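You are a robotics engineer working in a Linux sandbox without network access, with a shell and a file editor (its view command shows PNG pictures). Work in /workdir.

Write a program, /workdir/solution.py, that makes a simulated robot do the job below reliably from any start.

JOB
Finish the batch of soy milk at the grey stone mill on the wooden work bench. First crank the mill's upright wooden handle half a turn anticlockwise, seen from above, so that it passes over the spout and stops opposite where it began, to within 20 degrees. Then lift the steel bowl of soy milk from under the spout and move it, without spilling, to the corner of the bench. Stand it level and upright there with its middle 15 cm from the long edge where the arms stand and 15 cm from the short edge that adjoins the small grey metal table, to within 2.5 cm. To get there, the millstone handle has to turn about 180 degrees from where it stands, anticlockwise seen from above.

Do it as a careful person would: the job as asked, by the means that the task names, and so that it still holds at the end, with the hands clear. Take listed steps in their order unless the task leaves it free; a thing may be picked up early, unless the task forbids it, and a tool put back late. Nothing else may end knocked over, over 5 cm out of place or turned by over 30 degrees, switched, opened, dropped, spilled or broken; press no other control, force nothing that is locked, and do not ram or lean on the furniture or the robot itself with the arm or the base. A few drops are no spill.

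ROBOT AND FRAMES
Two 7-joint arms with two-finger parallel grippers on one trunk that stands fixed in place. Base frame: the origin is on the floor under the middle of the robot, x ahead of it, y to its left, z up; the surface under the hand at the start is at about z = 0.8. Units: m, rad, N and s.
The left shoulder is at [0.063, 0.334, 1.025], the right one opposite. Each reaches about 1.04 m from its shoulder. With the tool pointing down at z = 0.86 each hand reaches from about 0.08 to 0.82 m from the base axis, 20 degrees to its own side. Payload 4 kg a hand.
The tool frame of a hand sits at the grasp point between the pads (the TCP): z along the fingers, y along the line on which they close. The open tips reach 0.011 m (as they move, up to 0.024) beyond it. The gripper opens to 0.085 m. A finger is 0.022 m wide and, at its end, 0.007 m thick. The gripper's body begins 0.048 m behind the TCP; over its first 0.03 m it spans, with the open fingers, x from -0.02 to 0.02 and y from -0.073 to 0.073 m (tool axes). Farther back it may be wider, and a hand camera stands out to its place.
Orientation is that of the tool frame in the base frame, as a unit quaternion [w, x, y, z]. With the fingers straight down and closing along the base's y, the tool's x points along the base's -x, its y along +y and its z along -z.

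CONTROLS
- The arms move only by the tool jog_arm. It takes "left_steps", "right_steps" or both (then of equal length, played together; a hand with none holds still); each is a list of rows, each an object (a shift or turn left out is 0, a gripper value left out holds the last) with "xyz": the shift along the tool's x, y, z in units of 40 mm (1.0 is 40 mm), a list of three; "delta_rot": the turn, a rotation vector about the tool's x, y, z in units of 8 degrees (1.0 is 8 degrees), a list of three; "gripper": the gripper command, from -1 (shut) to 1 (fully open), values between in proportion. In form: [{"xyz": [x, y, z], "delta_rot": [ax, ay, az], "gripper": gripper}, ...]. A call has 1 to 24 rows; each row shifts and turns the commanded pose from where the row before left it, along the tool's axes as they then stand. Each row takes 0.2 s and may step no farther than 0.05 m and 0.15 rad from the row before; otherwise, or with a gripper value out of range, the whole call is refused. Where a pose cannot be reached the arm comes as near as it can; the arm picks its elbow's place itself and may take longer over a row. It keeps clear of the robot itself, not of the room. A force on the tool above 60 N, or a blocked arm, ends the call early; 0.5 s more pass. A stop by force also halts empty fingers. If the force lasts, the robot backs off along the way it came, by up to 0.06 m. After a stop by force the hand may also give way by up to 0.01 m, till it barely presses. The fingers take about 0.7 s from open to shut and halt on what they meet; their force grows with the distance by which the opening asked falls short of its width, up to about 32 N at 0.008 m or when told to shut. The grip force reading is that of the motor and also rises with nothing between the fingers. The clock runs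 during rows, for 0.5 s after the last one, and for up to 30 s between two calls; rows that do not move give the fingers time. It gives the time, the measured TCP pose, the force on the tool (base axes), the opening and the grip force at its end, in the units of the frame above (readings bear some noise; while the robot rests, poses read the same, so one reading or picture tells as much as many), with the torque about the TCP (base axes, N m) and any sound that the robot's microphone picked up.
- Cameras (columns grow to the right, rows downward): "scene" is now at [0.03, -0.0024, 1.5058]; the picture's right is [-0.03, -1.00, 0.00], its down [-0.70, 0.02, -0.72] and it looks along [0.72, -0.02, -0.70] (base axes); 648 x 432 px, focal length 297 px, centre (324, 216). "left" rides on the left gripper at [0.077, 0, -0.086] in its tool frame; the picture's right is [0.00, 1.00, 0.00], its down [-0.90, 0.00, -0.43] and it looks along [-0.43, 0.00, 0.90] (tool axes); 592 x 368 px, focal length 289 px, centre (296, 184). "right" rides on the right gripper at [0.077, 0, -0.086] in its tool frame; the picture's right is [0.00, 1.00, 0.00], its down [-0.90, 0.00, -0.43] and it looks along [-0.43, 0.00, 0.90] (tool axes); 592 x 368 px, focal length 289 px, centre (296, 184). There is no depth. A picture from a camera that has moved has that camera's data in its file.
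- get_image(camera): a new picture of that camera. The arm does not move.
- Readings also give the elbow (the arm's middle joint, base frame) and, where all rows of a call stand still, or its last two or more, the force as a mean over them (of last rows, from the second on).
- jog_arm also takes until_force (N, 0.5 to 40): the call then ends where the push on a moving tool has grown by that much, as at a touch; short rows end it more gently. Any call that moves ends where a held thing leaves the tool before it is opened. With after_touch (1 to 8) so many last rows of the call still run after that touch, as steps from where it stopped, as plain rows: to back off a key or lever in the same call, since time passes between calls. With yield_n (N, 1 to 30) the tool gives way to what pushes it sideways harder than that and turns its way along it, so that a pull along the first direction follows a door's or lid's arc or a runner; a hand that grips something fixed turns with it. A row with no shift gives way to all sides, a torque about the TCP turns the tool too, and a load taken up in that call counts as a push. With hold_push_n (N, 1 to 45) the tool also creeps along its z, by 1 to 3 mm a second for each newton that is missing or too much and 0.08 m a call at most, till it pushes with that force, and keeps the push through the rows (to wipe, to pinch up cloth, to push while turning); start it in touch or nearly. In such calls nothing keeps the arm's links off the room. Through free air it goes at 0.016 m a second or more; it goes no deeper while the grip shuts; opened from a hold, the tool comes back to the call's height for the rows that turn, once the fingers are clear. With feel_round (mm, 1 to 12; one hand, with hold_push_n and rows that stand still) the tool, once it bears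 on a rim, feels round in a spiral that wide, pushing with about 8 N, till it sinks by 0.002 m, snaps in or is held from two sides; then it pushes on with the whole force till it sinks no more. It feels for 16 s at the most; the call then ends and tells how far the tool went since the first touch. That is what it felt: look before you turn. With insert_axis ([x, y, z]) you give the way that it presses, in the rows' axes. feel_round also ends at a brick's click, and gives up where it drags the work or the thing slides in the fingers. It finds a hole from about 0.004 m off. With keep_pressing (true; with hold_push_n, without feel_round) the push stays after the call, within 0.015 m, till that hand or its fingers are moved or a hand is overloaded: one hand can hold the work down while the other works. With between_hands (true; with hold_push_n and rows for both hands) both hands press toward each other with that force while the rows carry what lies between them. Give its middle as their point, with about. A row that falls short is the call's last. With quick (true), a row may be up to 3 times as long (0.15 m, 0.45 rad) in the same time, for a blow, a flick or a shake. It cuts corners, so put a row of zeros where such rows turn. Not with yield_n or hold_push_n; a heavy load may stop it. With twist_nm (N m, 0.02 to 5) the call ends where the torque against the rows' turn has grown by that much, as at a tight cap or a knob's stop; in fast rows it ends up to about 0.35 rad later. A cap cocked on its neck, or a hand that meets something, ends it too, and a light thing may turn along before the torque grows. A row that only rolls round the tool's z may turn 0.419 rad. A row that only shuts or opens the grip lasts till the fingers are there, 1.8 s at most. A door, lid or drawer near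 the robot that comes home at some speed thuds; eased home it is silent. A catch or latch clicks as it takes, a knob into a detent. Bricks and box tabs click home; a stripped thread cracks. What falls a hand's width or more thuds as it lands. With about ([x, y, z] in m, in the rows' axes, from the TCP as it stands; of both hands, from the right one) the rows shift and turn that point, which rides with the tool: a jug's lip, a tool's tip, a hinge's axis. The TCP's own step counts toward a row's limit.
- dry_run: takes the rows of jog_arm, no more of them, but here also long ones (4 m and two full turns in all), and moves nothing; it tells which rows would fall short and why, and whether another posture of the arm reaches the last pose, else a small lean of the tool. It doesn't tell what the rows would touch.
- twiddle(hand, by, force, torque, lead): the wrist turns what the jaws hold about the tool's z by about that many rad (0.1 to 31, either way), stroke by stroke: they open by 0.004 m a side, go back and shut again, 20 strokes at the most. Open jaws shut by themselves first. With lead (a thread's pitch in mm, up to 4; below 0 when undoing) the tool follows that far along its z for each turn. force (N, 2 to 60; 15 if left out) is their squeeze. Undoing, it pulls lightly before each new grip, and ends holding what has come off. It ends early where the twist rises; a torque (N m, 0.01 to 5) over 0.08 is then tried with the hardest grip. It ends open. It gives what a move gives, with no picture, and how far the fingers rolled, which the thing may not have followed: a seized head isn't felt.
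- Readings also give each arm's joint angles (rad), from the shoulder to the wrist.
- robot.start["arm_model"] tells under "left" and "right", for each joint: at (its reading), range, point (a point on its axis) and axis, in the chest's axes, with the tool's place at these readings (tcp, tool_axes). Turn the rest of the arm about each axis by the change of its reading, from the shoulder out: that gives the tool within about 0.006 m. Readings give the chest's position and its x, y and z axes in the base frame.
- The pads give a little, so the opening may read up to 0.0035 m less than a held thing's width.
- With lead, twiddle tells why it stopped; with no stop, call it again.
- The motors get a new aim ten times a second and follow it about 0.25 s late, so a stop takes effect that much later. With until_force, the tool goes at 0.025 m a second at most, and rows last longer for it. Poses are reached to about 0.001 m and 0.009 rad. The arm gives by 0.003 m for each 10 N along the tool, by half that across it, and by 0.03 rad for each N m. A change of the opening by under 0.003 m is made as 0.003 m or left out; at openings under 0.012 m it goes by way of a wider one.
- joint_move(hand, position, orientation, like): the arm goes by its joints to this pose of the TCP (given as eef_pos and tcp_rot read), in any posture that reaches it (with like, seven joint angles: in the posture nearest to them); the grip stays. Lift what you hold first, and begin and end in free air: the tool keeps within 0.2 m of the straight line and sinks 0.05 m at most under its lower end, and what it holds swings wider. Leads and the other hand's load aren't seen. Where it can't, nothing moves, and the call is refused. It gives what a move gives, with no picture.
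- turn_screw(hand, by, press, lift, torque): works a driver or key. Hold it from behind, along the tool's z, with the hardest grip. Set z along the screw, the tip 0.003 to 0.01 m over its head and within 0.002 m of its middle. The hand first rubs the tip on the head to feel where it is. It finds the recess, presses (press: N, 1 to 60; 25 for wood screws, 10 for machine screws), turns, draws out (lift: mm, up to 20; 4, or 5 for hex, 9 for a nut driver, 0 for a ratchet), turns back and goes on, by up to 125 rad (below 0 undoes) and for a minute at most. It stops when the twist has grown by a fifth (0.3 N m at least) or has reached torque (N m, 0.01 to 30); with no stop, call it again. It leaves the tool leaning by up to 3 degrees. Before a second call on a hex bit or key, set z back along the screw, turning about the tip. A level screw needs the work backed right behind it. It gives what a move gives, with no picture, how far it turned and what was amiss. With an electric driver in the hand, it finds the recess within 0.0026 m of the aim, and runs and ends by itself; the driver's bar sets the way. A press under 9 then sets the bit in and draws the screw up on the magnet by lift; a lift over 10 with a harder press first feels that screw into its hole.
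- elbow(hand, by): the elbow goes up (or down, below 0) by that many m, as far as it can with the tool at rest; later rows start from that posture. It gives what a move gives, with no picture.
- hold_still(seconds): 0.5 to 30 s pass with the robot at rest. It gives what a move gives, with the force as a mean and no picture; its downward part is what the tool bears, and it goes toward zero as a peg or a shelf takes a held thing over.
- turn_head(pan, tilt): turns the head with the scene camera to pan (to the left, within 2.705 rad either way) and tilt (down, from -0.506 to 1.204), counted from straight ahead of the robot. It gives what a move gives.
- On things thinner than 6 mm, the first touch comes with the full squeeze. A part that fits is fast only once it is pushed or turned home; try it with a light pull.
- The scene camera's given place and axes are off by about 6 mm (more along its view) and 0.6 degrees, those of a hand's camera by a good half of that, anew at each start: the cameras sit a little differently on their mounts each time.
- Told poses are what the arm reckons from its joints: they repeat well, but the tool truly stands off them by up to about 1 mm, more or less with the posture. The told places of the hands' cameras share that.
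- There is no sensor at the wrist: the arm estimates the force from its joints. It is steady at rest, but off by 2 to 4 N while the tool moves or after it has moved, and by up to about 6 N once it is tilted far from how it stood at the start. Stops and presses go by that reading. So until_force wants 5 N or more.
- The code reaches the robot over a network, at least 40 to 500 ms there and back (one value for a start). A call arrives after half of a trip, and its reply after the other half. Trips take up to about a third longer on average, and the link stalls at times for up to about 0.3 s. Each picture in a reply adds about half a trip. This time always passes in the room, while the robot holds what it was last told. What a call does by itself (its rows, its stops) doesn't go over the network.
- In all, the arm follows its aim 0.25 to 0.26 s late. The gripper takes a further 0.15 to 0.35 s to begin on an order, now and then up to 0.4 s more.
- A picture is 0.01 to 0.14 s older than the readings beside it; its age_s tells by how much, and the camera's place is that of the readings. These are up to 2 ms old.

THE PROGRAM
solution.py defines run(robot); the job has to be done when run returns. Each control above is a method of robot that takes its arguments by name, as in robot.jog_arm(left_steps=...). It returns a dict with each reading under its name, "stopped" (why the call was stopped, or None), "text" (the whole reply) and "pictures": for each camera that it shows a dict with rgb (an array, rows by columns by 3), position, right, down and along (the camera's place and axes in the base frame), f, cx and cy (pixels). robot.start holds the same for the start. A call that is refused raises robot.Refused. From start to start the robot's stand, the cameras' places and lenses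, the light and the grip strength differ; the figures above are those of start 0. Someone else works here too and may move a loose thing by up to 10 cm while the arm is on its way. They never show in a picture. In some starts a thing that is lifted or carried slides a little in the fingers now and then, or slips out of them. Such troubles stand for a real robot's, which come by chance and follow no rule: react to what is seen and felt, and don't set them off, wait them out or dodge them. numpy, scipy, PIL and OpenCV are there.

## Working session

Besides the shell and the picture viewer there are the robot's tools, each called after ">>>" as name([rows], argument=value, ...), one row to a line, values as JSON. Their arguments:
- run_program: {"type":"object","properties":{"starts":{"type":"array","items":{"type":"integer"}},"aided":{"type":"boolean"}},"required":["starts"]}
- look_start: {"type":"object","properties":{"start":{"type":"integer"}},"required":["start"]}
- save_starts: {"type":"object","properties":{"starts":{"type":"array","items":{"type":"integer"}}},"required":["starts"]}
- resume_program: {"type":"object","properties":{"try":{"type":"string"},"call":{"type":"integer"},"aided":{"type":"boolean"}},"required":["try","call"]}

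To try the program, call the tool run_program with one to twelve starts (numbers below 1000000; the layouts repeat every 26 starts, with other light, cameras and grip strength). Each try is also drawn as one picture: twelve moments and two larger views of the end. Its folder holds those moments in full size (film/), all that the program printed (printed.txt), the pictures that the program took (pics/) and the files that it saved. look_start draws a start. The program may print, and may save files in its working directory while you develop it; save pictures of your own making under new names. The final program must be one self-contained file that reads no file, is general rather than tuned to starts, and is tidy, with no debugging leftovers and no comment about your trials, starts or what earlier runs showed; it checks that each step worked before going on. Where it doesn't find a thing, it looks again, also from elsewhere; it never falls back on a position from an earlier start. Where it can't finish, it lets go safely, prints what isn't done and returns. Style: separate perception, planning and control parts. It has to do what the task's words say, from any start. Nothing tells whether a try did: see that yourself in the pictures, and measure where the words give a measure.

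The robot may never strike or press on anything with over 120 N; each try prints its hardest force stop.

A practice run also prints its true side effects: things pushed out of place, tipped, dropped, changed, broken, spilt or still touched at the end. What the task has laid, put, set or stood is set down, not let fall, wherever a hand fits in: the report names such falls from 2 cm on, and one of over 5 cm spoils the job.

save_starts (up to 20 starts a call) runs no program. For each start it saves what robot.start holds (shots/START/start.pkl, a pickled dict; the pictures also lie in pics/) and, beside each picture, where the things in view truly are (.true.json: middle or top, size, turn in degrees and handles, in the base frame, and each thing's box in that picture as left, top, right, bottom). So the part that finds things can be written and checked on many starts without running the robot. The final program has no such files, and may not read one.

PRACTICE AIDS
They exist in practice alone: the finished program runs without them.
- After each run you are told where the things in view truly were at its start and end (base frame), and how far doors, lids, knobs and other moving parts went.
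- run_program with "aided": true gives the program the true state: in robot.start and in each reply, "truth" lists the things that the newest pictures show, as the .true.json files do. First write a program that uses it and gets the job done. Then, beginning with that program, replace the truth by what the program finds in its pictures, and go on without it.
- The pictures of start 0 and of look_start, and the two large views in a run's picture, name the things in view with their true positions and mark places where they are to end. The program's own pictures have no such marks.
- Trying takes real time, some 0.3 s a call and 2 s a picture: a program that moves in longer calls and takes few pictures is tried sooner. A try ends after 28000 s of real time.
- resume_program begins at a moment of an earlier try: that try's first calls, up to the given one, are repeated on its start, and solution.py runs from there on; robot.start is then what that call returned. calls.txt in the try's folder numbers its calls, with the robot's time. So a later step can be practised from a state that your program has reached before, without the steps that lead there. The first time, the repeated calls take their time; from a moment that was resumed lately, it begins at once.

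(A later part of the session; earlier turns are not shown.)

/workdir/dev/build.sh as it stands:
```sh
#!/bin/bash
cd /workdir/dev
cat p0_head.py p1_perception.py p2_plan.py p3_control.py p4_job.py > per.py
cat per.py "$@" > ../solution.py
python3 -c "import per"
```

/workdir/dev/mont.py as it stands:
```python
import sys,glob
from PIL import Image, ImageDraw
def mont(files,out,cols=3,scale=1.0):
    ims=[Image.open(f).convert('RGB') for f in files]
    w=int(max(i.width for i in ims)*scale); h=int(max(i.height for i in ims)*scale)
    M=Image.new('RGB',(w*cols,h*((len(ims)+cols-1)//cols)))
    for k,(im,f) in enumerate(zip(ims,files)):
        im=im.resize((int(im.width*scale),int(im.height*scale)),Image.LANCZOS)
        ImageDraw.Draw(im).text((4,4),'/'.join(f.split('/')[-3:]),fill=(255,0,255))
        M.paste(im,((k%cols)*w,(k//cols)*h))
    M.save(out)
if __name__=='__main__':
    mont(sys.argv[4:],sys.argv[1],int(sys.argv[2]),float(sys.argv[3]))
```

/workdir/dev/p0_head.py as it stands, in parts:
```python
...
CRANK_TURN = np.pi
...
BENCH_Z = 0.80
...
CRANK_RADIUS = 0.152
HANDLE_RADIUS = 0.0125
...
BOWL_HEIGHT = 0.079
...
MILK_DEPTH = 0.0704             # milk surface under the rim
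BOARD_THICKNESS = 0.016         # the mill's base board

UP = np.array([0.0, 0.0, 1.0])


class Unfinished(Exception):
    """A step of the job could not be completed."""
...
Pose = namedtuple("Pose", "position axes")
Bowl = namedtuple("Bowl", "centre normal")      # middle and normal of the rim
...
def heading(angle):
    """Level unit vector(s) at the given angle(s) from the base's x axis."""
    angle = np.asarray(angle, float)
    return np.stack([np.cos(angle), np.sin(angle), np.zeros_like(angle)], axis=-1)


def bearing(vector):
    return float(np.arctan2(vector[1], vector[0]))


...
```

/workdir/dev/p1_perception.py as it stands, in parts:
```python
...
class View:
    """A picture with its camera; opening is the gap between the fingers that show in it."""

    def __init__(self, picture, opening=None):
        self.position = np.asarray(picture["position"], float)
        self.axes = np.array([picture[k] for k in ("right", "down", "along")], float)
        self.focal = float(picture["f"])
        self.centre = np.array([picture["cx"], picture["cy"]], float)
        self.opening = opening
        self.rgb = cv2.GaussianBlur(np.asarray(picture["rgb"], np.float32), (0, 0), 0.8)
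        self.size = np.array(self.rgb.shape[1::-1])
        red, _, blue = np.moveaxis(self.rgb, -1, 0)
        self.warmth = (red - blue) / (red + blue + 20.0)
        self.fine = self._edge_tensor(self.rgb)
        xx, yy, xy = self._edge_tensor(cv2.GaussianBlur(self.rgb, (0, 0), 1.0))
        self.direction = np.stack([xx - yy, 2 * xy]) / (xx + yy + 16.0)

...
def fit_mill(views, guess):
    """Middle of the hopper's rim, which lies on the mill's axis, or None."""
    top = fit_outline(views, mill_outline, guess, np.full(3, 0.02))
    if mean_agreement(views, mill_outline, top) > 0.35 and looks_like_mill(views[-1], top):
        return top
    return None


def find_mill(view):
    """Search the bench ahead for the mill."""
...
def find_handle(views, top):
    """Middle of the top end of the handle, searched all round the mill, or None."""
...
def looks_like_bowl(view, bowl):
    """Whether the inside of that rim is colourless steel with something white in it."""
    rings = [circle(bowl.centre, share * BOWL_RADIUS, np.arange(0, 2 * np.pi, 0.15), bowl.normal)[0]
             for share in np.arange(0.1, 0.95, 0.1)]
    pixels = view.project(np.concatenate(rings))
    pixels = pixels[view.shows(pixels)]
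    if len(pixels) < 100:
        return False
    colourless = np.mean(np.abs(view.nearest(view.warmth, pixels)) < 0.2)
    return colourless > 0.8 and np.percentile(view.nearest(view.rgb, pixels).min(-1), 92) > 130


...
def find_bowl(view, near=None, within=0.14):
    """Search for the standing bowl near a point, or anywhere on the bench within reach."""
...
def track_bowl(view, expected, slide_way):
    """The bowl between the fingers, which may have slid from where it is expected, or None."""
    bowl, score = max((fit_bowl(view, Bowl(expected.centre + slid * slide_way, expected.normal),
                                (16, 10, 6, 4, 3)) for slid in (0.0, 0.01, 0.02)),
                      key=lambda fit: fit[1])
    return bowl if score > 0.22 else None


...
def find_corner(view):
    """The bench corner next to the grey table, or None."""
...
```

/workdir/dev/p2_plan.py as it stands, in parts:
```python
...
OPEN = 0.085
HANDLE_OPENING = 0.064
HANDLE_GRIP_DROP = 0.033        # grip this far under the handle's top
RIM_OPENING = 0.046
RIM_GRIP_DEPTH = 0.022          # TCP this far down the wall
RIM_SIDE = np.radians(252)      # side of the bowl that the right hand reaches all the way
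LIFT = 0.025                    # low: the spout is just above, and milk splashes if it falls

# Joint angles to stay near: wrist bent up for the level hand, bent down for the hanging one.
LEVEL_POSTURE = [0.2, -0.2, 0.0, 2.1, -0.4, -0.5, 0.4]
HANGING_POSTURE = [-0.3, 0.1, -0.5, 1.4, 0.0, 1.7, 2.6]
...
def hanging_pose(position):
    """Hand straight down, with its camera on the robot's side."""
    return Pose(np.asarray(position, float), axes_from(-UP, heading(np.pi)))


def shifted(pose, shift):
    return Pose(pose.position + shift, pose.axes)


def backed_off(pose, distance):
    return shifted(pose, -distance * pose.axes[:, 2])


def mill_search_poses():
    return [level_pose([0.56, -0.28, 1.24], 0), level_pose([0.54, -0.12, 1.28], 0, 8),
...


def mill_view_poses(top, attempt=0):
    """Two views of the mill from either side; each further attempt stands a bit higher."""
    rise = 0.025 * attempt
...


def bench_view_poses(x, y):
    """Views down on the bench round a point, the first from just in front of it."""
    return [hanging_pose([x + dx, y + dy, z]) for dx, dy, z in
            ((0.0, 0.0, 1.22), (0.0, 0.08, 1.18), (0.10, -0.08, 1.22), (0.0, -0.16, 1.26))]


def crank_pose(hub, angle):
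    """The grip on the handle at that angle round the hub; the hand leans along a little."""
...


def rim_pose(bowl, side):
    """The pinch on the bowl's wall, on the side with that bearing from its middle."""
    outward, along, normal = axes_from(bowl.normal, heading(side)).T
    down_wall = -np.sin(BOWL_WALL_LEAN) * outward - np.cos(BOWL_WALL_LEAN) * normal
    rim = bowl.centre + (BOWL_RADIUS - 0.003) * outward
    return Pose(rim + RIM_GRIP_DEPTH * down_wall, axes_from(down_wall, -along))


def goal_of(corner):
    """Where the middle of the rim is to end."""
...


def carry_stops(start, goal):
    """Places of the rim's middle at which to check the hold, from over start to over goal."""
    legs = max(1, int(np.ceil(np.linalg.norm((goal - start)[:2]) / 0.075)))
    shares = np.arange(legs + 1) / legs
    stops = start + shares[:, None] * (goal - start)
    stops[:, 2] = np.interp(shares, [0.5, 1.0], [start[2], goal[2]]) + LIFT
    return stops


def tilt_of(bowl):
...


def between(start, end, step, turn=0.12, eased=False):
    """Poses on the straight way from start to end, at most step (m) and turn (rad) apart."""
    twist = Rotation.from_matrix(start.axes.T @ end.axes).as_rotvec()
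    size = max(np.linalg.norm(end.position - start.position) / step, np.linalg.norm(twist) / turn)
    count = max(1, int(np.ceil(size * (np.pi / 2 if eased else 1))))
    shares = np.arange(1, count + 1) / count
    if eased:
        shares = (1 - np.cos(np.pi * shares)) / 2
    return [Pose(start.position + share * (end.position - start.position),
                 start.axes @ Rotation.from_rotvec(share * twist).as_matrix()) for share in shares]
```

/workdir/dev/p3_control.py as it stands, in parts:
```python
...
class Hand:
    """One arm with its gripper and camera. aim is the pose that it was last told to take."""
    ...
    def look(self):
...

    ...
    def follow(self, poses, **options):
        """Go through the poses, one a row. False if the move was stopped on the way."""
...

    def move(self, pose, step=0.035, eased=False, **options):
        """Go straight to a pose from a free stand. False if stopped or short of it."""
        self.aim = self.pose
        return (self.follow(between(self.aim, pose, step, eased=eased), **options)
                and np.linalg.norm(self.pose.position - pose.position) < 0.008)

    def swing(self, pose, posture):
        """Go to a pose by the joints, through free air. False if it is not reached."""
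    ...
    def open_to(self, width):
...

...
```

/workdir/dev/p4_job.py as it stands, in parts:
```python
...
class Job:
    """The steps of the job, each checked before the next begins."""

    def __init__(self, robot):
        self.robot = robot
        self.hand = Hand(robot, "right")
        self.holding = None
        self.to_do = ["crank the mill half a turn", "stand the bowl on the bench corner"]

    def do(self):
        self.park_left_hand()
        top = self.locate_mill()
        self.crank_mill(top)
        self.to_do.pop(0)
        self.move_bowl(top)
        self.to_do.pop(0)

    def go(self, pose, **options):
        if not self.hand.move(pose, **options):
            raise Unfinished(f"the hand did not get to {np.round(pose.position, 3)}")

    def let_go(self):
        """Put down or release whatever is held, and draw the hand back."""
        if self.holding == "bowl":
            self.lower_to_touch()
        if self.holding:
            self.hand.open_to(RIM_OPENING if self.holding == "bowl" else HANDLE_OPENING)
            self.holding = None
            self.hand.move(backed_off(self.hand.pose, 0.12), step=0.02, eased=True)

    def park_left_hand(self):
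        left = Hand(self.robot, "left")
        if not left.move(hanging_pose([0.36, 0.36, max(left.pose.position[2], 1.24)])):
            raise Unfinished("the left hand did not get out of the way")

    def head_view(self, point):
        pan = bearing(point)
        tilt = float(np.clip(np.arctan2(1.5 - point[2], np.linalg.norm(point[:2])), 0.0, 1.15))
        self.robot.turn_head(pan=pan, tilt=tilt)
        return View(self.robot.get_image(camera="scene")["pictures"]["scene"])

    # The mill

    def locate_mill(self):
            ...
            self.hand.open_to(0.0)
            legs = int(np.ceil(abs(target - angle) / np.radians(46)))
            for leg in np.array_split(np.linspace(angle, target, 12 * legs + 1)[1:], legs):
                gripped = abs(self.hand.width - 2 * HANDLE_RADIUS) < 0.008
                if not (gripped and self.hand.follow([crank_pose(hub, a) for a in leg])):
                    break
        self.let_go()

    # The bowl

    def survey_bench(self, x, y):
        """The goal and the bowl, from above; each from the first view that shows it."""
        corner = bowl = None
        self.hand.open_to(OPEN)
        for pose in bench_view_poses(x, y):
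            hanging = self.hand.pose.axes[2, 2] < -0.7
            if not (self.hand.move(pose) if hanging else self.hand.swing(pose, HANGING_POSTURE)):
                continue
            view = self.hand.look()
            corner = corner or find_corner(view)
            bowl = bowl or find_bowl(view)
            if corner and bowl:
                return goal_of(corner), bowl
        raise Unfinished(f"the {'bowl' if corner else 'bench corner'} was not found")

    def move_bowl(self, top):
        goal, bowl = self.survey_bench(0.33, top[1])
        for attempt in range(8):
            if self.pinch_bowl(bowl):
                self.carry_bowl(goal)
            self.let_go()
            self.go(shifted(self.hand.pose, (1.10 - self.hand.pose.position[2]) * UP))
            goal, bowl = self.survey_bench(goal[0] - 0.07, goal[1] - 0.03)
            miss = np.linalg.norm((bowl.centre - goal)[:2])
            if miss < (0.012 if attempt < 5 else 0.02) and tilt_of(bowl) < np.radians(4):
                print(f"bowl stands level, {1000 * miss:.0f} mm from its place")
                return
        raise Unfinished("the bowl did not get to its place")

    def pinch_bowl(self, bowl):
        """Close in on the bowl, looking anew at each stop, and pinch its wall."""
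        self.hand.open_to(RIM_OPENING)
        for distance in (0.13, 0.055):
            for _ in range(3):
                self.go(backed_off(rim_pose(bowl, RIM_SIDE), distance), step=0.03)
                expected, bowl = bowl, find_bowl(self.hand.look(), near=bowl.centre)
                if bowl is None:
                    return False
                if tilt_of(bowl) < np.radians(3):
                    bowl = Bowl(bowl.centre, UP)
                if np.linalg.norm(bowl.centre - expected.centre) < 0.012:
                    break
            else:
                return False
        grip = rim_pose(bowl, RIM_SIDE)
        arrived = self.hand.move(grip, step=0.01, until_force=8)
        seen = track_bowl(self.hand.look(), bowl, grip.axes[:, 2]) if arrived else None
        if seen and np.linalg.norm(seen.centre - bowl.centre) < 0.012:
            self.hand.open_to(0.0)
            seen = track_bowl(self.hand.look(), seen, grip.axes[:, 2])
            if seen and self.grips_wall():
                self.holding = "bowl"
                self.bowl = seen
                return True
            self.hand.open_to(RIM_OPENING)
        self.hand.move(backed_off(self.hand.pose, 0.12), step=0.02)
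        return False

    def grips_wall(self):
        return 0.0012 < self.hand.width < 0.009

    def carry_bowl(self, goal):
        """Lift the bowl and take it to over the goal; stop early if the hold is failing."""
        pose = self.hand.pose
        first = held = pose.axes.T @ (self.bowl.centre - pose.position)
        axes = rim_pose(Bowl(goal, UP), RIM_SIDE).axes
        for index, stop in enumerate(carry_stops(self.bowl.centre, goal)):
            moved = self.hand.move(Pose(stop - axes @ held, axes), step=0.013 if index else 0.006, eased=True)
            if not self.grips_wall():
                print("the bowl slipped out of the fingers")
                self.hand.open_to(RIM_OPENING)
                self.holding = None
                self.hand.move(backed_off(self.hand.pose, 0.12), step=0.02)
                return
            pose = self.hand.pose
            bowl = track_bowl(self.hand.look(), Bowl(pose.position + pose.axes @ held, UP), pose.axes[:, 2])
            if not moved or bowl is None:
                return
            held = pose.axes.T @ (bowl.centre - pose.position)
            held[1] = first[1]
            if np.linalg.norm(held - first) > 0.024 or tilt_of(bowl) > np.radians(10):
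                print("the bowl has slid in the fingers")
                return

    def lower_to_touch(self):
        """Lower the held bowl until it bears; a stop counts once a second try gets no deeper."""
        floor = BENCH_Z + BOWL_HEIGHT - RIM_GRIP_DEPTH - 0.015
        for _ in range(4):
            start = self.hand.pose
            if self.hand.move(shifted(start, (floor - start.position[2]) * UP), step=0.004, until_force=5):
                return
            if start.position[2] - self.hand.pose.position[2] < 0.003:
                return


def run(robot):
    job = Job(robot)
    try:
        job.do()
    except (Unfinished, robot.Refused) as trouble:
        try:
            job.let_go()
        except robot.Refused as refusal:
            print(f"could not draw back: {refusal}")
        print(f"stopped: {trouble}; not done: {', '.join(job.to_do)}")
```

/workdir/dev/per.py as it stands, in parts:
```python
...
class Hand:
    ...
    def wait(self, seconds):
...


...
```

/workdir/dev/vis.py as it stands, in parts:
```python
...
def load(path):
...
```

```bash
cd /workdir && python3 - <<'E'
import pickle
L=pickle.load(open('runs/010_start15/log.pkl','rb'))
for i in (28,31): 
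    for t in L[i]['truth']: print(i,{k:v for k,v in t.items() if k!='box'})
print(L[48]['text'])
E
grep -h -o "\['.*\(sound\|heard\|short\).*" runs/010_*/log.txt | cut -c1-50 | head
```

```text
28 {'name': 'millstone handle', 'centre': [0.925, -0.215, 1.044], 'handles': [[0.915, -0.362, 1.125]], 'moves': 'turns', 'axis': [0.0, 0.0, 1.0], 'pivot': [0.925, -0.21, 1.005], 'now': 356.1, 'shut_open': [0.0, 360.0]}
28 {'name': 'steel noodle bowl', 'centre': [0.68, -0.21, 0.856], 'size': [0.196, 0.186, 0.079], 'yaw': 90.0, 'tilt': 0, 'foot_top_z': [0.816, 0.895]}
28 {'name': 'hand vacuum power button', 'centre': [0.406, 0.1, 0.897], 'handles': [[0.406, 0.1, 0.899]], 'moves': 'slides', 'axis': [-0.02, 0.0, -1.0], 'now': -0.0, 'shut_open': [0.0, 0.002]}
31 {'name': 'millstone handle', 'centre': [0.925, -0.215, 1.044], 'handles': [[0.915, -0.362, 1.125]], 'moves': 'turns', 'axis': [0.0, 0.0, 1.0], 'pivot': [0.925, -0.21, 1.005], 'now': 356.1, 'shut_open': [0.0, 360.0]}
31 {'name': 'steel noodle bowl', 'centre': [0.68, -0.21, 0.856], 'size': [0.196, 0.186, 0.079], 'yaw': 90.0, 'tilt': 0, 'foot_top_z': [0.816, 0.895]}
31 {'name': 'soybean measuring cup', 'centre': [0.585, -0.43, 0.85], 'size': [0.084, 0.08, 0.1], 'yaw': -90.0, 'tilt': 0, 'foot_top_z': [0.8, 0.9]}
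31 {'name': 'fresh tofu block', 'centre': [0.713, -0.475, 0.828], 'corners': [[0.682, -0.434, 0.817], [0.682, -0.516, 0.817], [0.744, -0.516, 0.817], [0.744, -0.434, 0.819]], 'top_z': 0.847}
31 {'name': 'steel tofu tray', 'centre': [0.713, -0.53, 0.807], 'size': [0.23, 0.1, 0.014], 'yaw': -90.0, 'tilt': 0, 'foot_top_z': [0.8, 0.814]}
31 {'name': 'rice wine bowl', 'centre': [0.58, -0.558, 0.823], 'size': [0.116, 0.118, 0.046], 'yaw': 90.0, 'tilt': 0, 'foot_top_z': [0.8, 0.846]}
31 {'name': 'bean millstone', 'centre': [0.831, -0.21, 0.99], 'size': [0.325, 0.513, 0.381], 'yaw': -90.0, 'tilt': 0, 'foot_top_z': [0.8, 1.181]}
31 {'name': 'fresh tofu block', 'centre': [0.713, -0.585, 0.828], 'corners': [[0.682, -0.544, 0.817], [0.682, -0.626, 0.817], [0.744, -0.626, 0.817], [0.744, -0.544, 0.819]], 'top_z': 0.847}
31 {'name': 'steel cup', 'centre': [0.605, -0.69, 0.839], 'size': [0.072, 0.072, 0.078], 'yaw': 90.0, 'tilt': 0, 'foot_top_z': [0.8, 0.878]}
31 {'name': 'wooden tofu press', 'centre': [0.935, -0.53, 0.902], 'size': [0.17, 0.32, 0.204], 'yaw': -90.0, 'tilt': 0, 'foot_top_z': [0.8, 1.004]}
31 {'name': 'mandarin', 'centre': [0.76, -0.685, 0.821], 'size': [0.058, 0.058, 0.042], 'yaw': 90.0, 'tilt': 0, 'foot_top_z': [0.8, 0.842]}
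31 {'name': 'hand vacuum power button', 'centre': [0.406, 0.1, 0.897], 'handles': [[0.406, 0.1, 0.899]], 'moves': 'slides', 'axis': [-0.02, 0.0, -1.0], 'now': -0.0, 'shut_open': [0.0, 0.002]}
time: 95.0
left_eef_pos: [0.3603, 0.3599, 1.2399]
left_tcp_rot: [0.0, -0.002, 1.0, 0.0]
left_ft_force: [-0.9, 1.2, 0.5]
left_wrist_torque: [-0.17, -0.01, 0.02]
left_width: 0.0851
left_grip_force: 0.1
left_joint angles: [-1.286, 0.255, -1.604, 1.194, 0.274, 1.943, 2.922]
left_elbow: [0.077, 0.4289, 1.434]
right_eef_pos: [0.372, -0.2321, 0.8583]
right_tcp_rot: [0.027, 0.156, 0.971, 0.177]
right_ft_force: [1.0, -2.4, -2.4]
right_wrist_torque: [0.33, 0.35, 0.02]
right_width: 0.0028
right_grip_force: 37.0
right_joint angles: [-0.679, 0.457, -0.85, 2.314, 0.026, 0.367, 2.709]
right_elbow: [0.197, -0.45, 1.4038]
right joints allow a turn about the tool's z of: [6.283, -1.745]
chest position: [-0.0002, -0.0001, 1.0247]
chest axes: [[1.0, 0.0, 0.0], [0.0, 1.0, 0.0], [0.0, 0.0, 1.0]]
head pan, tilt: [-0.094, 0.838]
stopped in row 10 (right hand): the force on the tool changed by as much as was asked; the commanded pose now lies on the row's line, as far along as the tool got
```

```bash
cd /workdir/dev && cp -r /workdir/dev /workdir/dev_backup_1 2>/dev/null; python3 - <<'E'
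import re
def sub(path, old, new):
    s=open(path).read(); assert s.count(old)==1,(path,old,s.count(old)); open(path,'w').write(s.replace(old,new))
sub('p0_head.py','''BOARD_THICKNESS = 0.016         # the mill's base board
''','''BOARD_THICKNESS = 0.016         # the mill's base board
BOARD_HALF_WIDTH = 0.15
BOARD_REACH = 0.37              # from the mill's axis to the board's front edge
SPOUT_REACH = 0.225             # from the mill's axis to the spout's tip
''')
sub('p1_perception.py','colourless > 0.8 and','colourless > 0.55 and')
sub('p1_perception.py','for slid in (0.0, 0.01, 0.02)),','for slid in (0.0, 0.01, 0.02, 0.03)),')
sub('p2_plan.py','''RIM_SIDE = np.radians(252)      # side of the bowl that the right hand reaches all the way
''','''RIM_SIDE = np.radians(252)      # side of the bowl that the right hand reaches all the way
FRONT_SIDE = np.radians(180)    # side to take where there is no room on that one
KNUCKLE_REACH = 0.165           # from the bowl's middle to the outside of the open fingers
''')
sub('p2_plan.py','''def carry_stops(start, goal):
    """Places of the rim's middle at which to check the hold, from over start to over goal."""
    legs = max(1, int(np.ceil(np.linalg.norm((goal - start)[:2]) / 0.075)))
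    shares = np.arange(legs + 1) / legs
    stops = start + shares[:, None] * (goal - start)
    stops[:, 2] = np.interp(shares, [0.5, 1.0], [start[2], goal[2]]) + LIFT
    return stops
''','''def from_mill(point, top, corner):
    """How far a point lies in front of the mill's axis, and to the right of it."""
    return (top - point) @ heading(corner.yaw), (top - point) @ heading(corner.yaw + np.pi / 2)


def choose_side(bowl, top, corner):
    """The side of the bowl on which the hand keeps off the spout and the things by the board."""
    front, right = from_mill(bowl.centre + KNUCKLE_REACH * heading(RIM_SIDE), top, corner)
    among_things = right > BOARD_HALF_WIDTH + 0.02 and front < BOARD_REACH + 0.045
    front, right = from_mill(rim_pose(bowl, RIM_SIDE).position, top, corner)
    at_spout = right < 0.05 and front < SPOUT_REACH + 0.07
    return FRONT_SIDE if among_things or at_spout else RIM_SIDE


def over_board_edge(point, top, corner):
    """Whether a bowl set down there would stand on the edge of the mill's board."""
    return -0.015 < from_mill(point, top, corner)[0] - BOARD_REACH < 0.07


def carry_stops(start, goal, side):
    """Where the hold is checked, from over start to over goal: the rim's middle, the hand's axes."""
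    legs = max(1, int(np.ceil(np.linalg.norm((goal - start)[:2]) / 0.075)))
    shares = np.arange(legs + 1) / legs
    centres = start + shares[:, None] * (goal - start)
    centres[:, 2] = np.interp(shares, [0.5, 1.0], [start[2], goal[2]]) + LIFT
    return [Pose(centre, rim_pose(Bowl(centre, UP), side + share * (RIM_SIDE - side)).axes)
            for centre, share in zip(centres, shares)]
''')
s=open('p4_job.py').read()
head=s[:s.index('    # The bowl\n')]
tail=s[s.index('def run(robot):'):]
head=head.replace('''    def head_view(self, point):
        pan = bearing(point)
        tilt = float(np.clip(np.arctan2(1.5 - point[2], np.linalg.norm(point[:2])), 0.0, 1.15))
        self.robot.turn_head(pan=pan, tilt=tilt)
        return View(self.robot.get_image(camera="scene")["pictures"]["scene"])

''','')
head=head[:head.index('    def __init__')]+'''    def __init__(self, robot):
        self.robot = robot
        self.hand = Hand(robot, "right")
        self.top = None
        self.corner = None
        self.holding = None
        self.to_do = ["crank the mill half a turn", "stand the bowl on the bench corner"]

    def do(self):
        self.park_left_hand()
        self.locate_mill()
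        self.crank_mill()
        self.to_do.pop(0)
        self.move_bowl()
        self.to_do.pop(0)

    def go(self, pose, **options):
        if not self.hand.move(pose, **options):
            raise Unfinished(f"the hand did not get to {np.round(pose.position, 3)}")

    def let_go(self):
        """Put down or release whatever is held, and draw the hand back."""
        if self.holding == "bowl":
            self.lower_to_touch()
        if self.holding:
            self.withdraw(RIM_OPENING if self.holding == "bowl" else HANDLE_OPENING)

    def withdraw(self, opening):
        self.hand.open_to(opening)
        self.holding = None
        self.hand.move(backed_off(self.hand.pose, 0.12), step=0.02, eased=True)

    def park_left_hand(self):
        left = Hand(self.robot, "left")
        if not left.move(hanging_pose([0.36, 0.36, max(left.pose.position[2], 1.24)])):
            raise Unfinished("the left hand did not get out of the way")

    # The mill

    def locate_mill(self):
        for pose in mill_search_poses():
            if self.hand.swing(pose, LEVEL_POSTURE):
                self.top = find_mill(self.hand.look())
                if self.top is not None:
                    return
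        raise Unfinished("the mill was not found")

    def locate_handle(self):
        """The handle's tip, seen from two sides, and the last view of it."""
        self.hand.open_to(OPEN)
        for attempt in range(3):
            views = []
            for pose in mill_view_poses(self.top, attempt):
                self.go(pose)
                views.append(self.hand.look())
            top = fit_mill(views, self.top)
            if top is None:
                top = find_mill(views[0])
            if top is not None:
                self.top = top
                tip = find_handle(views, top)
                if tip is not None:
                    return tip, views[-1]
        raise Unfinished("the mill's handle was not found")

    def crank_mill(self):
        target = None
        for tries_left in range(4, -1, -1):
            tip, view = self.locate_handle()
            angle = crank_angle(tip, self.top)
            if target is None:
                target = angle + CRANK_TURN
            if abs(target - angle) < np.radians(10 if tries_left else 17):
                print(f"handle turned by {np.degrees(CRANK_TURN + angle - target):.0f} degrees")
                return
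            if tries_left:
                self.turn_handle(tip, target, view)
        raise Unfinished("the handle did not get to the opposite side")

    def turn_handle(self, tip, target, earlier_view):
        """Grip the handle and lead it round to the target angle, or as far as it follows."""
        self.hand.open_to(HANDLE_OPENING)
        grip = crank_pose(*crank_of(tip, self.top))
        self.go(backed_off(grip, 0.16))
        self.go(backed_off(grip, 0.10))
        tip = find_handle([earlier_view, self.hand.look()], self.top)
        if tip is None:
            return
        hub, angle = crank_of(tip, self.top)
        self.go(backed_off(crank_pose(hub, angle), 0.06), step=0.02)
        self.holding = "handle"
        if self.hand.move(crank_pose(hub, angle), step=0.012, until_force=10):
            self.hand.open_to(0.0)
            for leg in crank_legs(hub, angle, target):
                gripped = abs(self.hand.width - 2 * HANDLE_RADIUS) < 0.008
                if not (gripped and self.hand.follow(leg)):
                    break
        self.let_go()

'''
body='''    # The bowl

    def survey_bench(self):
        """Look down on the bench, from one place after another, for its corner and the bowl."""
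        bowl = None
        self.hand.open_to(OPEN)
        for pose in bench_view_poses(self.top):
            hanging = self.hand.pose.axes[2, 2] < -0.7
            if not (self.hand.move(pose) if hanging else self.hand.swing(pose, HANGING_POSTURE)):
                continue
            view = self.hand.look()
            self.corner = find_corner(view) or self.corner
            bowl = bowl or find_bowl(view)
            if self.corner and bowl:
                return bowl
        raise Unfinished(f"the {'bowl' if self.corner else 'bench corner'} was not found")

    def move_bowl(self):
        self.go(shifted(backed_off(self.hand.pose, 0.10), 0.05 * UP))
        for tries_left in range(9, -1, -1):
            bowl = self.survey_bench()
            miss = np.linalg.norm((bowl.centre - goal_of(self.corner))[:2])
            if miss < (0.012 if tries_left > 3 else 0.02) and tilt_of(bowl) < np.radians(4):
                print(f"bowl stands level, {1000 * miss:.0f} mm from its place")
                return
            if tries_left:
                side = choose_side(bowl, self.top, self.corner)
                bowl = self.pinch_bowl(bowl, side)
                if bowl:
                    self.carry_bowl(bowl, side)
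                    self.let_go()
                self.go(shifted(self.hand.pose, (1.10 - self.hand.pose.position[2]) * UP))
        raise Unfinished("the bowl did not get to its place")

    def pinch_bowl(self, bowl, side):
        """Close in on the bowl and pinch its wall. The bowl as held, or None if it has moved."""
        self.hand.open_to(RIM_OPENING)
        for distance, leeway in ((0.13, 0.03), (0.06, 0.012)):
            self.go(backed_off(rim_pose(bowl, side), distance), step=0.03)
            seen = find_bowl(self.hand.look(), near=bowl.centre)
            if not stands_near(seen, bowl, leeway):
                print("the bowl is not where it was seen")
                return None
            bowl = seen if tilt_of(seen) > np.radians(3) else Bowl(seen.centre, UP)
        grip = rim_pose(bowl, side)
        if (self.hand.move(grip, step=0.01, until_force=8)
                and stands_near(track_bowl(self.hand.look(), bowl, grip.axes[:, 2]), bowl, 0.012)):
            self.hand.open_to(0.0)
            if self.grips_wall():
                self.holding = "bowl"
                return track_bowl(self.hand.look(), bowl, grip.axes[:, 2]) or bowl
        print("the fingers did not find the bowl's wall")
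        self.withdraw(RIM_OPENING)
        return None

    def grips_wall(self):
        return 0.0012 < self.hand.width < 0.009

    def carry_bowl(self, bowl, side):
        """Lift the bowl and take it to over the goal; stop early if the hold is failing."""
        pose = self.hand.pose
        first = held = pose.axes.T @ (bowl.centre - pose.position)
        failing = False
        for index, stop in enumerate(carry_stops(bowl.centre, goal_of(self.corner), side)):
            moved = self.hand.move(shifted(stop, -stop.axes @ held),
                                   step=0.013 if index else 0.006, turn=0.06, eased=True)
            pose = self.hand.pose
            expected = Bowl(pose.position + pose.axes @ held, UP)
            bowl = track_bowl(self.hand.look(), expected, pose.axes[:, 2])
            if not self.grips_wall() and not stands_near(bowl, expected, 0.01):
                print("the bowl slipped out of the fingers")
                self.withdraw(RIM_OPENING)
                return
            if bowl:
                held = pose.axes.T @ (bowl.centre - pose.position)
                held[1] = first[1]      # the jaws leave no play across them
                failing = np.linalg.norm(held - first) > 0.02 or tilt_of(bowl) > np.radians(10)
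            if not moved or (failing and not over_board_edge(stop.position, self.top, self.corner)):
                print("the hold on the bowl is not sure; setting it down")
                return

    def lower_to_touch(self):
        """Lower the held bowl until it bears; a stop counts once a second try gets no deeper."""
        floor = BENCH_Z + BOWL_HEIGHT - RIM_GRIP_DEPTH - 0.015
        for _ in range(4):
            start = self.hand.pose
            if self.hand.move(shifted(start, (floor - start.position[2]) * UP), step=0.004, until_force=5):
                return
            if start.position[2] - self.hand.pose.position[2] < 0.003:
                return


'''
open('p4_job.py','w').write(head+body+tail)
sub('p2_plan.py','''def bench_view_poses(x, y):
    """Views down on the bench round a point, the first from just in front of it."""
    return [hanging_pose([x + dx, y + dy, z]) for dx, dy, z in
            ((0.0, 0.0, 1.22), (0.0, 0.08, 1.18), (0.10, -0.08, 1.22), (0.0, -0.16, 1.26))]
''','''def bench_view_poses(top):
    """Views down on the bench between the robot and the mill."""
    return [hanging_pose([x, top[1] + aside, z]) for x, aside, z in
            ((0.33, 0.02, 1.22), (0.33, 0.09, 1.18), (0.45, -0.06, 1.20), (0.33, -0.16, 1.26))]


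def crank_angle(tip, top):
    return bearing(tip - top) % (2 * np.pi)


def crank_of(tip, top):
    """The hub round which a grip on the handle travels, and the handle's present angle."""
    angle = crank_angle(tip, top)
    return tip - HANDLE_GRIP_DROP * UP - CRANK_RADIUS * heading(angle), angle
''')
sub('p2_plan.py','''def rim_pose(bowl, side):''','''def crank_legs(hub, angle, target):
    """The arc from angle to target, in stretches after each of which the grip is checked."""
    legs = max(1, int(np.ceil(abs(target - angle) / np.radians(46))))
    return [[crank_pose(hub, step) for step in leg]
            for leg in np.array_split(np.linspace(angle, target, 12 * legs + 1)[1:], legs)]


def rim_pose(bowl, side):''')
sub('p2_plan.py','''def between(start, end, step, turn=0.12, eased=False):''','''def stands_near(seen, expected, leeway):
    return seen is not None and np.linalg.norm(seen.centre - expected.centre) < leeway


def between(start, end, step, turn, eased):''')
sub('p3_control.py','def move(self, pose, step=0.035, eased=False, **options):','def move(self, pose, step=0.035, turn=0.12, eased=False, **options):')
sub('p3_control.py','between(self.aim, pose, step, eased=eased)','between(self.aim, pose, step, turn, eased)')
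E
./build.sh devwrap.py; grep -h "carry_bowl" ../runs/010_*/log.txt | grep -o "w=[0-9.]*" | sort | uniq -c
```

```text
      2 w=0.0026
     48 w=0.0027
     30 w=0.0028
     20 w=0.0029
     10 w=0.003
      2 w=0.0087
```

```bash
cd /workdir && grep -l "w=0.0087" runs/010_*/log.txt; cut -c1-260 runs/010_start15/log.txt | sed 's/q=\[[^]]*\]//' | sed -n '37,53p'; grep -n -i "slid\|slip" runs/010_start15/printed.txt runs/010_start15/calls.txt | head; python3 - <<'E'
import pickle
L=pickle.load(open('runs/010_start15/log.pkl','rb'))
for i in (42,44,46): print(L[i]['read']['right_width'],L[i]['read']['right_grip_force'],L[i]['text'].splitlines()[-1])
E
```

```text
runs/010_start19/log.txt
37 jog_a ['pinch_bowl'] t=78.5 p=[0.6525, -0.2905, 0.8706] F=[-1.5, -1.2, 0.9] w=0.0028  bowl=([0.68, -0.211, 0.856], 0, 90.0) h=356.1  
38 get_i ['pinch_bowl'] t=78.5 p=[0.6525, -0.2905, 0.8706] F=[-1.5, -1.2, 0.9] w=0.0028  bowl=([0.68, -0.211, 0.856], 0, 90.0) h=356.1  
39 jog_a ['carry_bowl'] t=80.9 p=[0.6529, -0.2915, 0.8954] F=[0.6, -1.7, -4.0] w=0.0028  bowl=([0.68, -0.212, 0.881], 0, 90.0) h=356.1  
40 get_i ['carry_bowl'] t=80.9 p=[0.6529, -0.2915, 0.8954] F=[0.6, -1.7, -4.0] w=0.0028  bowl=([0.68, -0.212, 0.881], 0, 90.0) h=356.1  
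41 jog_a ['carry_bowl'] t=83.7 p=[0.5836, -0.2759, 0.8965] F=[1.2, -0.3, -1.5] w=0.0028  bowl=([0.611, -0.197, 0.881], 0, 90.0) h=356.1  
42 get_i ['carry_bowl'] t=83.7 p=[0.5836, -0.2759, 0.8965] F=[1.2, -0.3, -1.5] w=0.0028  bowl=([0.611, -0.197, 0.881], 0, 90.0) h=356.1  
43 jog_a ['carry_bowl'] t=86.5 p=[0.5124, -0.2616, 0.8989] F=[-1.3, -3.3, -3.2] w=0.0028  bowl=([0.539, -0.182, 0.884], 0, 90.0) h=356.1  
44 get_i ['carry_bowl'] t=86.5 p=[0.5124, -0.2616, 0.8989] F=[-1.3, -3.3, -3.2] w=0.0028  bowl=([0.539, -0.182, 0.884], 0, 90.0) h=356.1  
45 jog_a ['carry_bowl'] t=89.3 p=[0.4437, -0.2458, 0.8894] F=[-1.8, -2.7, -2.2] w=0.0028  bowl=([0.471, -0.165, 0.871], 0, 90.0) h=356.1  
46 get_i ['carry_bowl'] t=89.3 p=[0.4437, -0.2458, 0.8894] F=[-1.8, -2.7, -2.2] w=0.0028  bowl=([0.471, -0.165, 0.871], 0, 90.0) h=356.1  
47 jog_a ['carry_bowl'] t=92.1 p=[0.3723, -0.2316, 0.8872] F=[2.2, -2.8, -2.2] w=0.0028  bowl=([0.4, -0.151, 0.869], 0, 90.0) h=356.1  
48 get_i ['carry_bowl'] t=92.1 p=[0.3723, -0.2316, 0.8872] F=[2.2, -2.8, -2.2] w=0.0028  bowl=([0.4, -0.151, 0.869], 0, 90.0) h=356.1  
49 jog_a ['lower_to_touch'] t=95.0 p=[0.372, -0.2321, 0.8583] F=[1.0, -2.4, -2.4] w=0.0028  bowl=([0.4, -0.152, 0.84], 1, 90.0) h=356.1 STOP stopped in row 10 (right hand): the force on the tool changed by as
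50 jog_a ['lower_to_touch'] t=96.1 p=[0.3724, -0.2322, 0.8584] F=[-0.9, -2.4, -1.6] w=0.0028  bowl=([0.4, -0.152, 0.84], 0, 90.0) h=356.1 STOP stopped in row 2 (right hand): the force on the tool changed by as
51 jog_a ['let_go'] t=97.3 p=[0.3724, -0.2322, 0.8585] F=[-0.4, -3.7, 1.6] w=0.046  bowl=([0.4, -0.152, 0.84], 0, 90.0) h=356.1  
52 jog_a ['let_go'] t=99.9 p=[0.3596, -0.2711, 0.9702] F=[0.0, -2.9, -0.5] w=0.046  bowl=([0.4, -0.152, 0.84], 0, 90.0) h=356.1  
53 jog_a ['move_bowl'] t=101.3 p=[0.3591, -0.2709, 1.1002] F=[-0.2, -2.2, -0.4] w=0.046  bowl=([0.4, -0.152, 0.84], 0, 90.0) h=356.1  
0.0028 37.2 head pan, tilt: [-0.094, 0.838]
0.0028 36.9 head pan, tilt: [-0.094, 0.838]
0.0028 37.1 head pan, tilt: [-0.094, 0.838]
```

```bash
cd /workdir && cut -c1-260 runs/010_start19/log.txt | sed 's/q=\[[^]]*\]//' | sed -n '37,53p'; python3 - <<'E'
import pickle
for r,idx in (('19',range(36,50)),):
  L=pickle.load(open(f'runs/010_start{r}/log.pkl','rb'))
  for i in idx: print(i+1,L[i]['name'],L[i]['read']['right_width'],L[i]['read']['right_grip_force'],L[i]['text'].splitlines()[-1][:100])
E
python3 dev/mont.py tmp.png 3 0.7 $(ls runs/010_start15/pics/*right.png | tail -7 | head -3) $(ls runs/010_start15/pics/*right.png | tail -3); ls runs/010_start15/pics | grep png
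```

```text
37 jog_a ['pinch_bowl'] t=77.1 p=[0.655, -0.341, 0.8713] F=[0.5, 0.4, 1.4] w=0.0027  bowl=([0.68, -0.26, 0.856], 0, 90.0) h=353.4  
38 get_i ['pinch_bowl'] t=77.1 p=[0.655, -0.341, 0.8713] F=[0.5, 0.4, 1.4] w=0.0027  bowl=([0.68, -0.261, 0.856], 0, 90.0) h=353.4  
39 jog_a ['carry_bowl'] t=79.5 p=[0.655, -0.3414, 0.8963] F=[-0.5, 0.1, -3.3] w=0.0027  bowl=([0.68, -0.261, 0.88], 0, 90.0) h=353.4  
40 get_i ['carry_bowl'] t=79.5 p=[0.655, -0.3414, 0.8963] F=[-0.5, 0.1, -3.3] w=0.0027  bowl=([0.68, -0.261, 0.88], 0, 90.0) h=353.4  
41 jog_a ['carry_bowl'] t=82.5 p=[0.5822, -0.324, 0.8952] F=[1.3, -1.5, -1.8] w=0.0087  bowl=([0.606, -0.246, 0.864], 9, 90.0) h=353.4  
42 get_i ['carry_bowl'] t=82.5 p=[0.5822, -0.324, 0.8952] F=[1.3, -1.5, -1.8] w=0.0087  bowl=([0.607, -0.242, 0.878], 1, 90.0) h=353.4  
43 jog_a ['carry_bowl'] t=85.3 p=[0.5103, -0.3092, 0.8998] F=[0.1, -0.8, -1.6] w=0.0027  bowl=([0.535, -0.228, 0.882], 1, 90.0) h=353.4  
44 get_i ['carry_bowl'] t=85.3 p=[0.5103, -0.3092, 0.8998] F=[0.1, -0.8, -1.6] w=0.0027  bowl=([0.536, -0.228, 0.882], 1, 90.0) h=353.4  
45 jog_a ['carry_bowl'] t=88.1 p=[0.4394, -0.2985, 0.9049] F=[0.7, -0.4, -2.6] w=0.0027  bowl=([0.464, -0.217, 0.886], 0, 90.0) h=353.4  
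46 get_i ['carry_bowl'] t=88.1 p=[0.4394, -0.2985, 0.9049] F=[0.7, -0.4, -2.6] w=0.0027  bowl=([0.464, -0.217, 0.886], 0, 90.0) h=353.4  
47 jog_a ['carry_bowl'] t=90.9 p=[0.3694, -0.2831, 0.9012] F=[1.0, -0.5, -1.4] w=0.0027  bowl=([0.394, -0.202, 0.883], 0, 90.0) h=353.4  
48 get_i ['carry_bowl'] t=90.9 p=[0.3694, -0.2831, 0.9012] F=[1.0, -0.5, -1.4] w=0.0027  bowl=([0.394, -0.202, 0.883], 0, 90.0) h=353.4  
49 jog_a ['lower_to_touch'] t=94.3 p=[0.3698, -0.2828, 0.8614] F=[0.2, 0.4, -1.3] w=0.0027  bowl=([0.395, -0.2, 0.84], 0, 90.0) h=353.4 STOP stopped in row 12 (right hand): the force on the tool changed by as 
50 jog_a ['lower_to_touch'] t=95.3 p=[0.37, -0.2832, 0.8616] F=[1.2, -0.2, -1.9] w=0.0027  bowl=([0.396, -0.201, 0.84], 0, 90.0) h=353.4 STOP stopped in row 2 (right hand): the force on the tool changed by as
51 jog_a ['let_go'] t=96.8 p=[0.37, -0.2831, 0.8616] F=[1.1, 0.2, 0.8] w=0.046  bowl=([0.395, -0.201, 0.84], 0, 90.0) h=353.4  
52 jog_a ['let_go'] t=99.4 p=[0.3568, -0.3233, 0.9735] F=[0.2, 0.2, -1.1] w=0.046  bowl=([0.395, -0.201, 0.84], 0, 90.0) h=353.4  
53 jog_a ['move_bowl'] t=100.8 p=[0.3568, -0.3234, 1.0997] F=[1.3, -0.9, 0.4] w=0.046  bowl=([0.395, -0.201, 0.84], 0, 90.0) h=353.4  
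37 jog_arm 0.0027 36.1 head pan, tilt: [-0.396, 0.778]
38 get_image 0.0027 36.1 taken
39 jog_arm 0.0027 36.0 head pan, tilt: [-0.396, 0.778]
40 get_image 0.0027 36.0 taken
41 jog_arm 0.0087 7.3 head pan, tilt: [-0.396, 0.778]
42 get_image 0.0087 7.3 taken
43 jog_arm 0.0027 36.0 head pan, tilt: [-0.396, 0.778]
44 get_image 0.0027 36.0 taken
45 jog_arm 0.0027 36.4 head pan, tilt: [-0.396, 0.778]
46 get_image 0.0027 36.4 taken
47 jog_arm 0.0027 36.0 head pan, tilt: [-0.396, 0.778]
48 get_image 0.0027 36.0 taken
49 jog_arm 0.0027 35.9 stopped in row 12 (right hand): the force on the tool changed by as much as was asked; the commanded
50 jog_arm 0.0027 36.6 stopped in row 2 (right hand): the force on the tool changed by as much as was asked; the commanded 
000_left.png
000_right.png
000_scene.png
004_right.png
007_right.png
010_right.png
014_right.png
030_right.png
033_right.png
037_right.png
041_right.png
043_right.png
046_right.png
048_right.png
050_right.png
053_right.png
055_right.png
058_right.png
060_right.png
070_right.png
```

View /workdir/tmp.png

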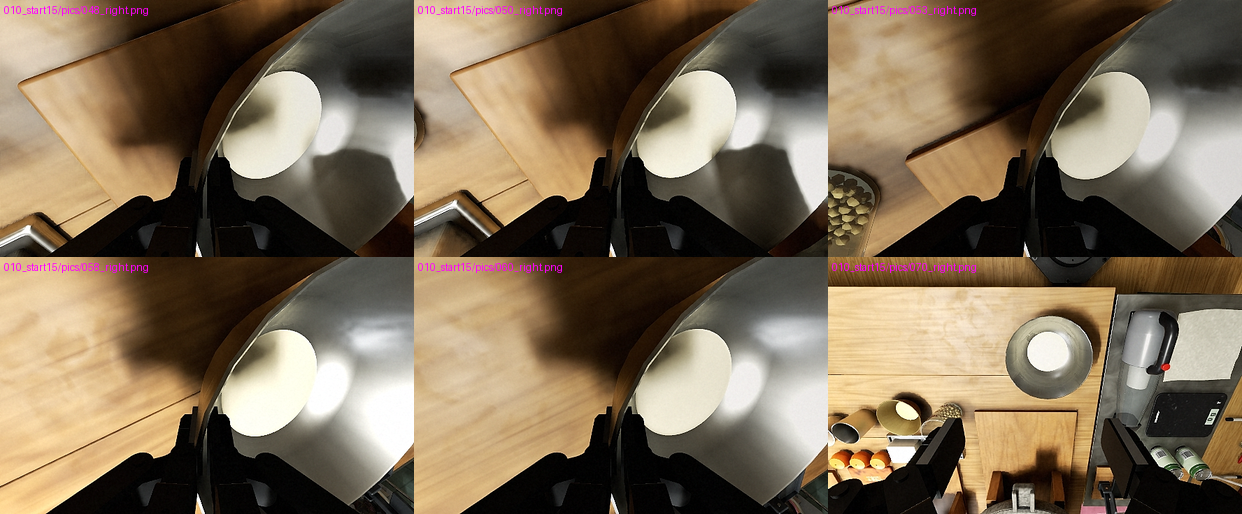

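```bash
cd /workdir && python3 dev/mont.py tmp.png 3 0.85 $(ls runs/010_start19/pics/*right.png | tail -7 | head -6); cat dev/data.py; cat dev/test3.py | head -50
```

```text
import pickle,glob,numpy as np
def logs(pat='/workdir/runs/00[78]_*'):
    for d in sorted(glob.glob(pat)):
        try: L=pickle.load(open(d+'/log.pkl','rb'))
        except FileNotFoundError: continue
        yield d.split('/')[-1],L
def thing(e,name):
    for t in e['truth']:
        if t['name']==name: return t
from per import *; from data import *; from test0 import draw; from PIL import Image
np.set_printoptions(precision=0,suppress=True,linewidth=200)
ims=[]
for name,L in logs('/workdir/runs/008*'):
    out=[]
    for e in L:
        if e['tag']=='bowlC':
            b=find_bowl(View(e['pic'],0.047),np.r_[thing(e,'steel noodle bowl')['centre']]); base=b.centre-np.r_[thing(e,'steel noodle bowl')['centre']]-[0,0,0.039]
        if e['tag'] not in('at','grip','lift','carry','down'): continue
        if e['tag']=='at': p0=e['p']
        t=thing(e,'steel noodle bowl'); c=np.r_[t['centre'][:2],t['centre'][2]+0.039]
        v=View(e['pic'],0.047 if e['tag']=='at' else 0.003)
        g=b.centre+e['p']-p0
        x=fit_outline([v],bowl_outline,np.r_[g,0,0],np.array([0.02,0.02,0.01,0.03,0.03]),(24,16,10,6,4,3))
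        b=bowl_from(x); p0=e['p']
        out.append(e['tag'][:2]+'%s %.0f/%d° %.2f'%((b.centre-c-base)*1000,np.degrees(np.arccos(b.normal[2])),t['tilt'],v.agreement(*bowl_outline(x))))
        if name.endswith('12') and e['tag']!='at': ims.append(draw(e['pic'],v,[bowl_outline(x)[0]],1))
    print(name[4:],' '.join(out))
Image.fromarray(np.vstack([np.hstack(ims[:3]),np.hstack(ims[3:6])])).save('/tmp/o.png')
```

View /workdir/tmp.png

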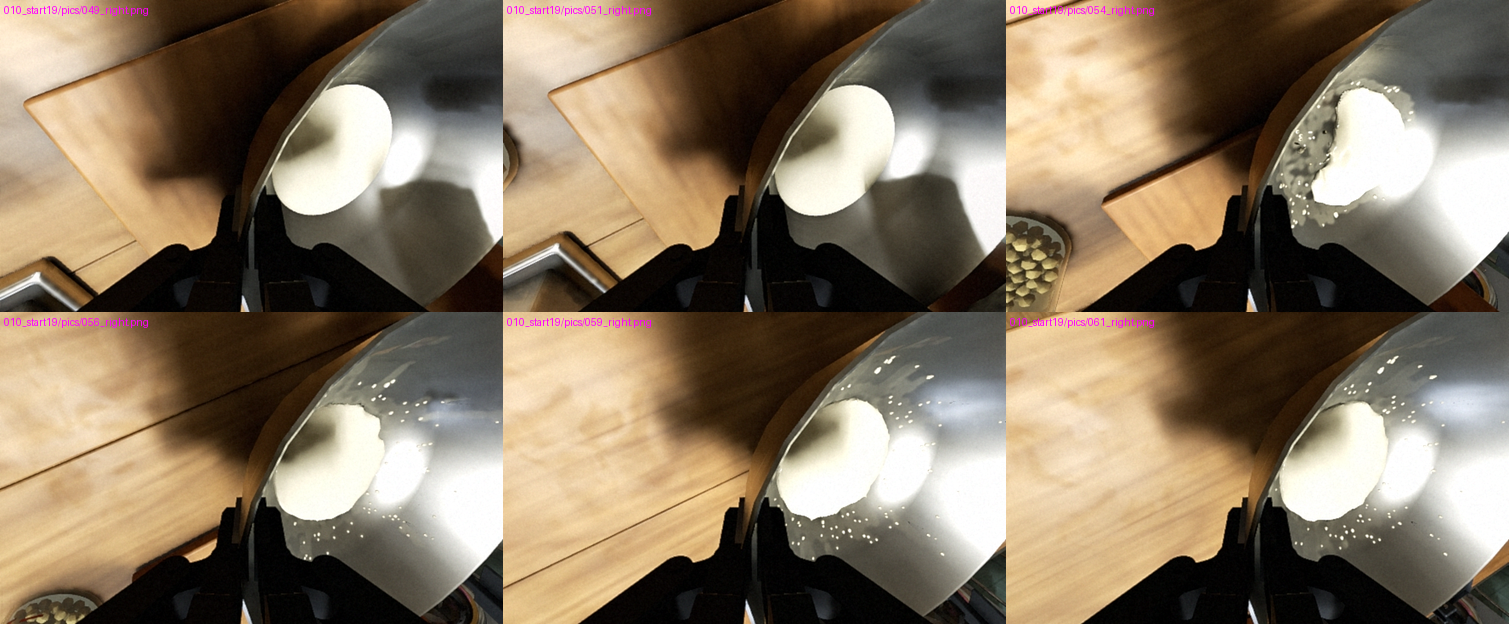

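```bash
cd /workdir/dev && cat > harness.py <<'E'


# ======== development harness: forced troubles, chosen per start from dev/scen.json
import json as _js, os as _os
def _start_no(robot):
    for n in range(26):
        s=_pk.load(open(f'/workdir/shots/{n}/start.pkl','rb'))
        if abs(s['pictures']['right']['f']-robot.start['pictures']['right']['f'])<1e-6 and abs(s['pictures']['scene']['f']-robot.start['pictures']['scene']['f'])<1e-6: return n
def _harness(robot):
    n=_start_no(robot); sc=_js.load(open('/workdir/dev/scen.json')).get(str(n),{}); print('scenario',sc)
    import sys
    def inside(name):
        fr=sys._getframe(1)
        while fr:
            if fr.f_code.co_name==name: return True
            fr=fr.f_back
    count={'carry_bowl':0,'turn_handle':0}; armed=[True]
    jog=Hand._jog
    def _jog(self,rows,**o):
        for k in count:
            if armed[0] and inside(k) and 'xyz' in rows[0] and not inside('withdraw'):
                for (leg,row,width,dur) in sc.get(k,[]):
                    if leg==count[k]:
                        rows=[dict(r) for r in rows]
                        rows+=[{} for _ in range(max(0,row+dur+1-len(rows)))]
                        rows[row]['gripper']=2*width/OPEN-1; rows[row+dur]['gripper']=-1
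                        rows=[r if 'xyz' in r else dict(r,xyz=[0,0,0]) for r in rows]
                count[k]+=1
        return jog(self,rows,**o)
    Hand._jog=_jog
    if 'turn_handle' in sc or sc.get('full'): return _run0(robot)
    job=Job(robot); job.park_left_hand(); job.locate_mill()
    if 'shift' in sc:
        armed[0]=False
        b=job.survey_bench(); old=b
        b=job.pinch_bowl(b,RIM_SIDE); p=job.hand.pose
        job.go(shifted(p,0.02*UP),step=0.006,eased=True); job.go(shifted(p,np.r_[sc['shift'],0.02]),step=0.01,eased=True); job.let_go()
        job.go(shifted(job.hand.pose,(1.10-job.hand.pose.position[2])*UP))
        job.survey_bench(); job.hand.swing(mill_view_poses(job.top)[0],LEVEL_POSTURE)
        armed[0]=True; real=job.survey_bench; first=[True]
        def stale():
            b=real()
            if first[0]: first[0]=False; return old
            return b
        job.survey_bench=stale
    try: job.move_bowl()
    except Unfinished as t: job.let_go(); print('stopped',t)
_run0=_run
_run=_harness
E
python3 - <<'E'
def sub(path, old, new):
    s=open(path).read(); assert s.count(old)==1,(path,old,s.count(old)); open(path,'w').write(s.replace(old,new))
sub('p4_job.py','''    def grips_wall(self):
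        return 0.0012 < self.hand.width < 0.009
''','''    def grips_wall(self):
        """Whether the wall is between the shut fingers, which get time to settle if need be."""
        if not WALL_GAUGE[0] < self.hand.width < WALL_GAUGE[1]:
            self.hand.wait(1.0)
        return WALL_GAUGE[0] < self.hand.width < 2 * WALL_GAUGE[1]
''')
sub('p4_job.py','''            pose = self.hand.pose
            expected = Bowl(''','''            gripped = self.grips_wall()
            pose = self.hand.pose
            expected = Bowl(''')
sub('p4_job.py','if not self.grips_wall() and not','if not gripped and not')
sub('p2_plan.py','''RIM_GRIP_DEPTH =''','''WALL_GAUGE = (0.0012, 0.0045)   # openings that tell of a snug pinch on the bowl's wall
RIM_GRIP_DEPTH =''')
import json
json.dump({
"0":{"carry_bowl":[[1,2,0.012,2]]},
"1":{"carry_bowl":[[2,3,0.02,3]]},
"2":{"carry_bowl":[[2,6,0.046,8]]},
"3":{"carry_bowl":[[1,3,0.012,1],[2,3,0.012,1],[3,3,0.012,1]]},
"4":{"carry_bowl":[[3,1,0.046,8]]},
"5":{"shift":[0.0,-0.09]},
"6":{"shift":[-0.03,0.09]},
"7":{"turn_handle":[[5,4,0.085,7]]},
},open('scen.json','w'))
E
./build.sh devwrap.py harness.py
```

```text
(no output)
```

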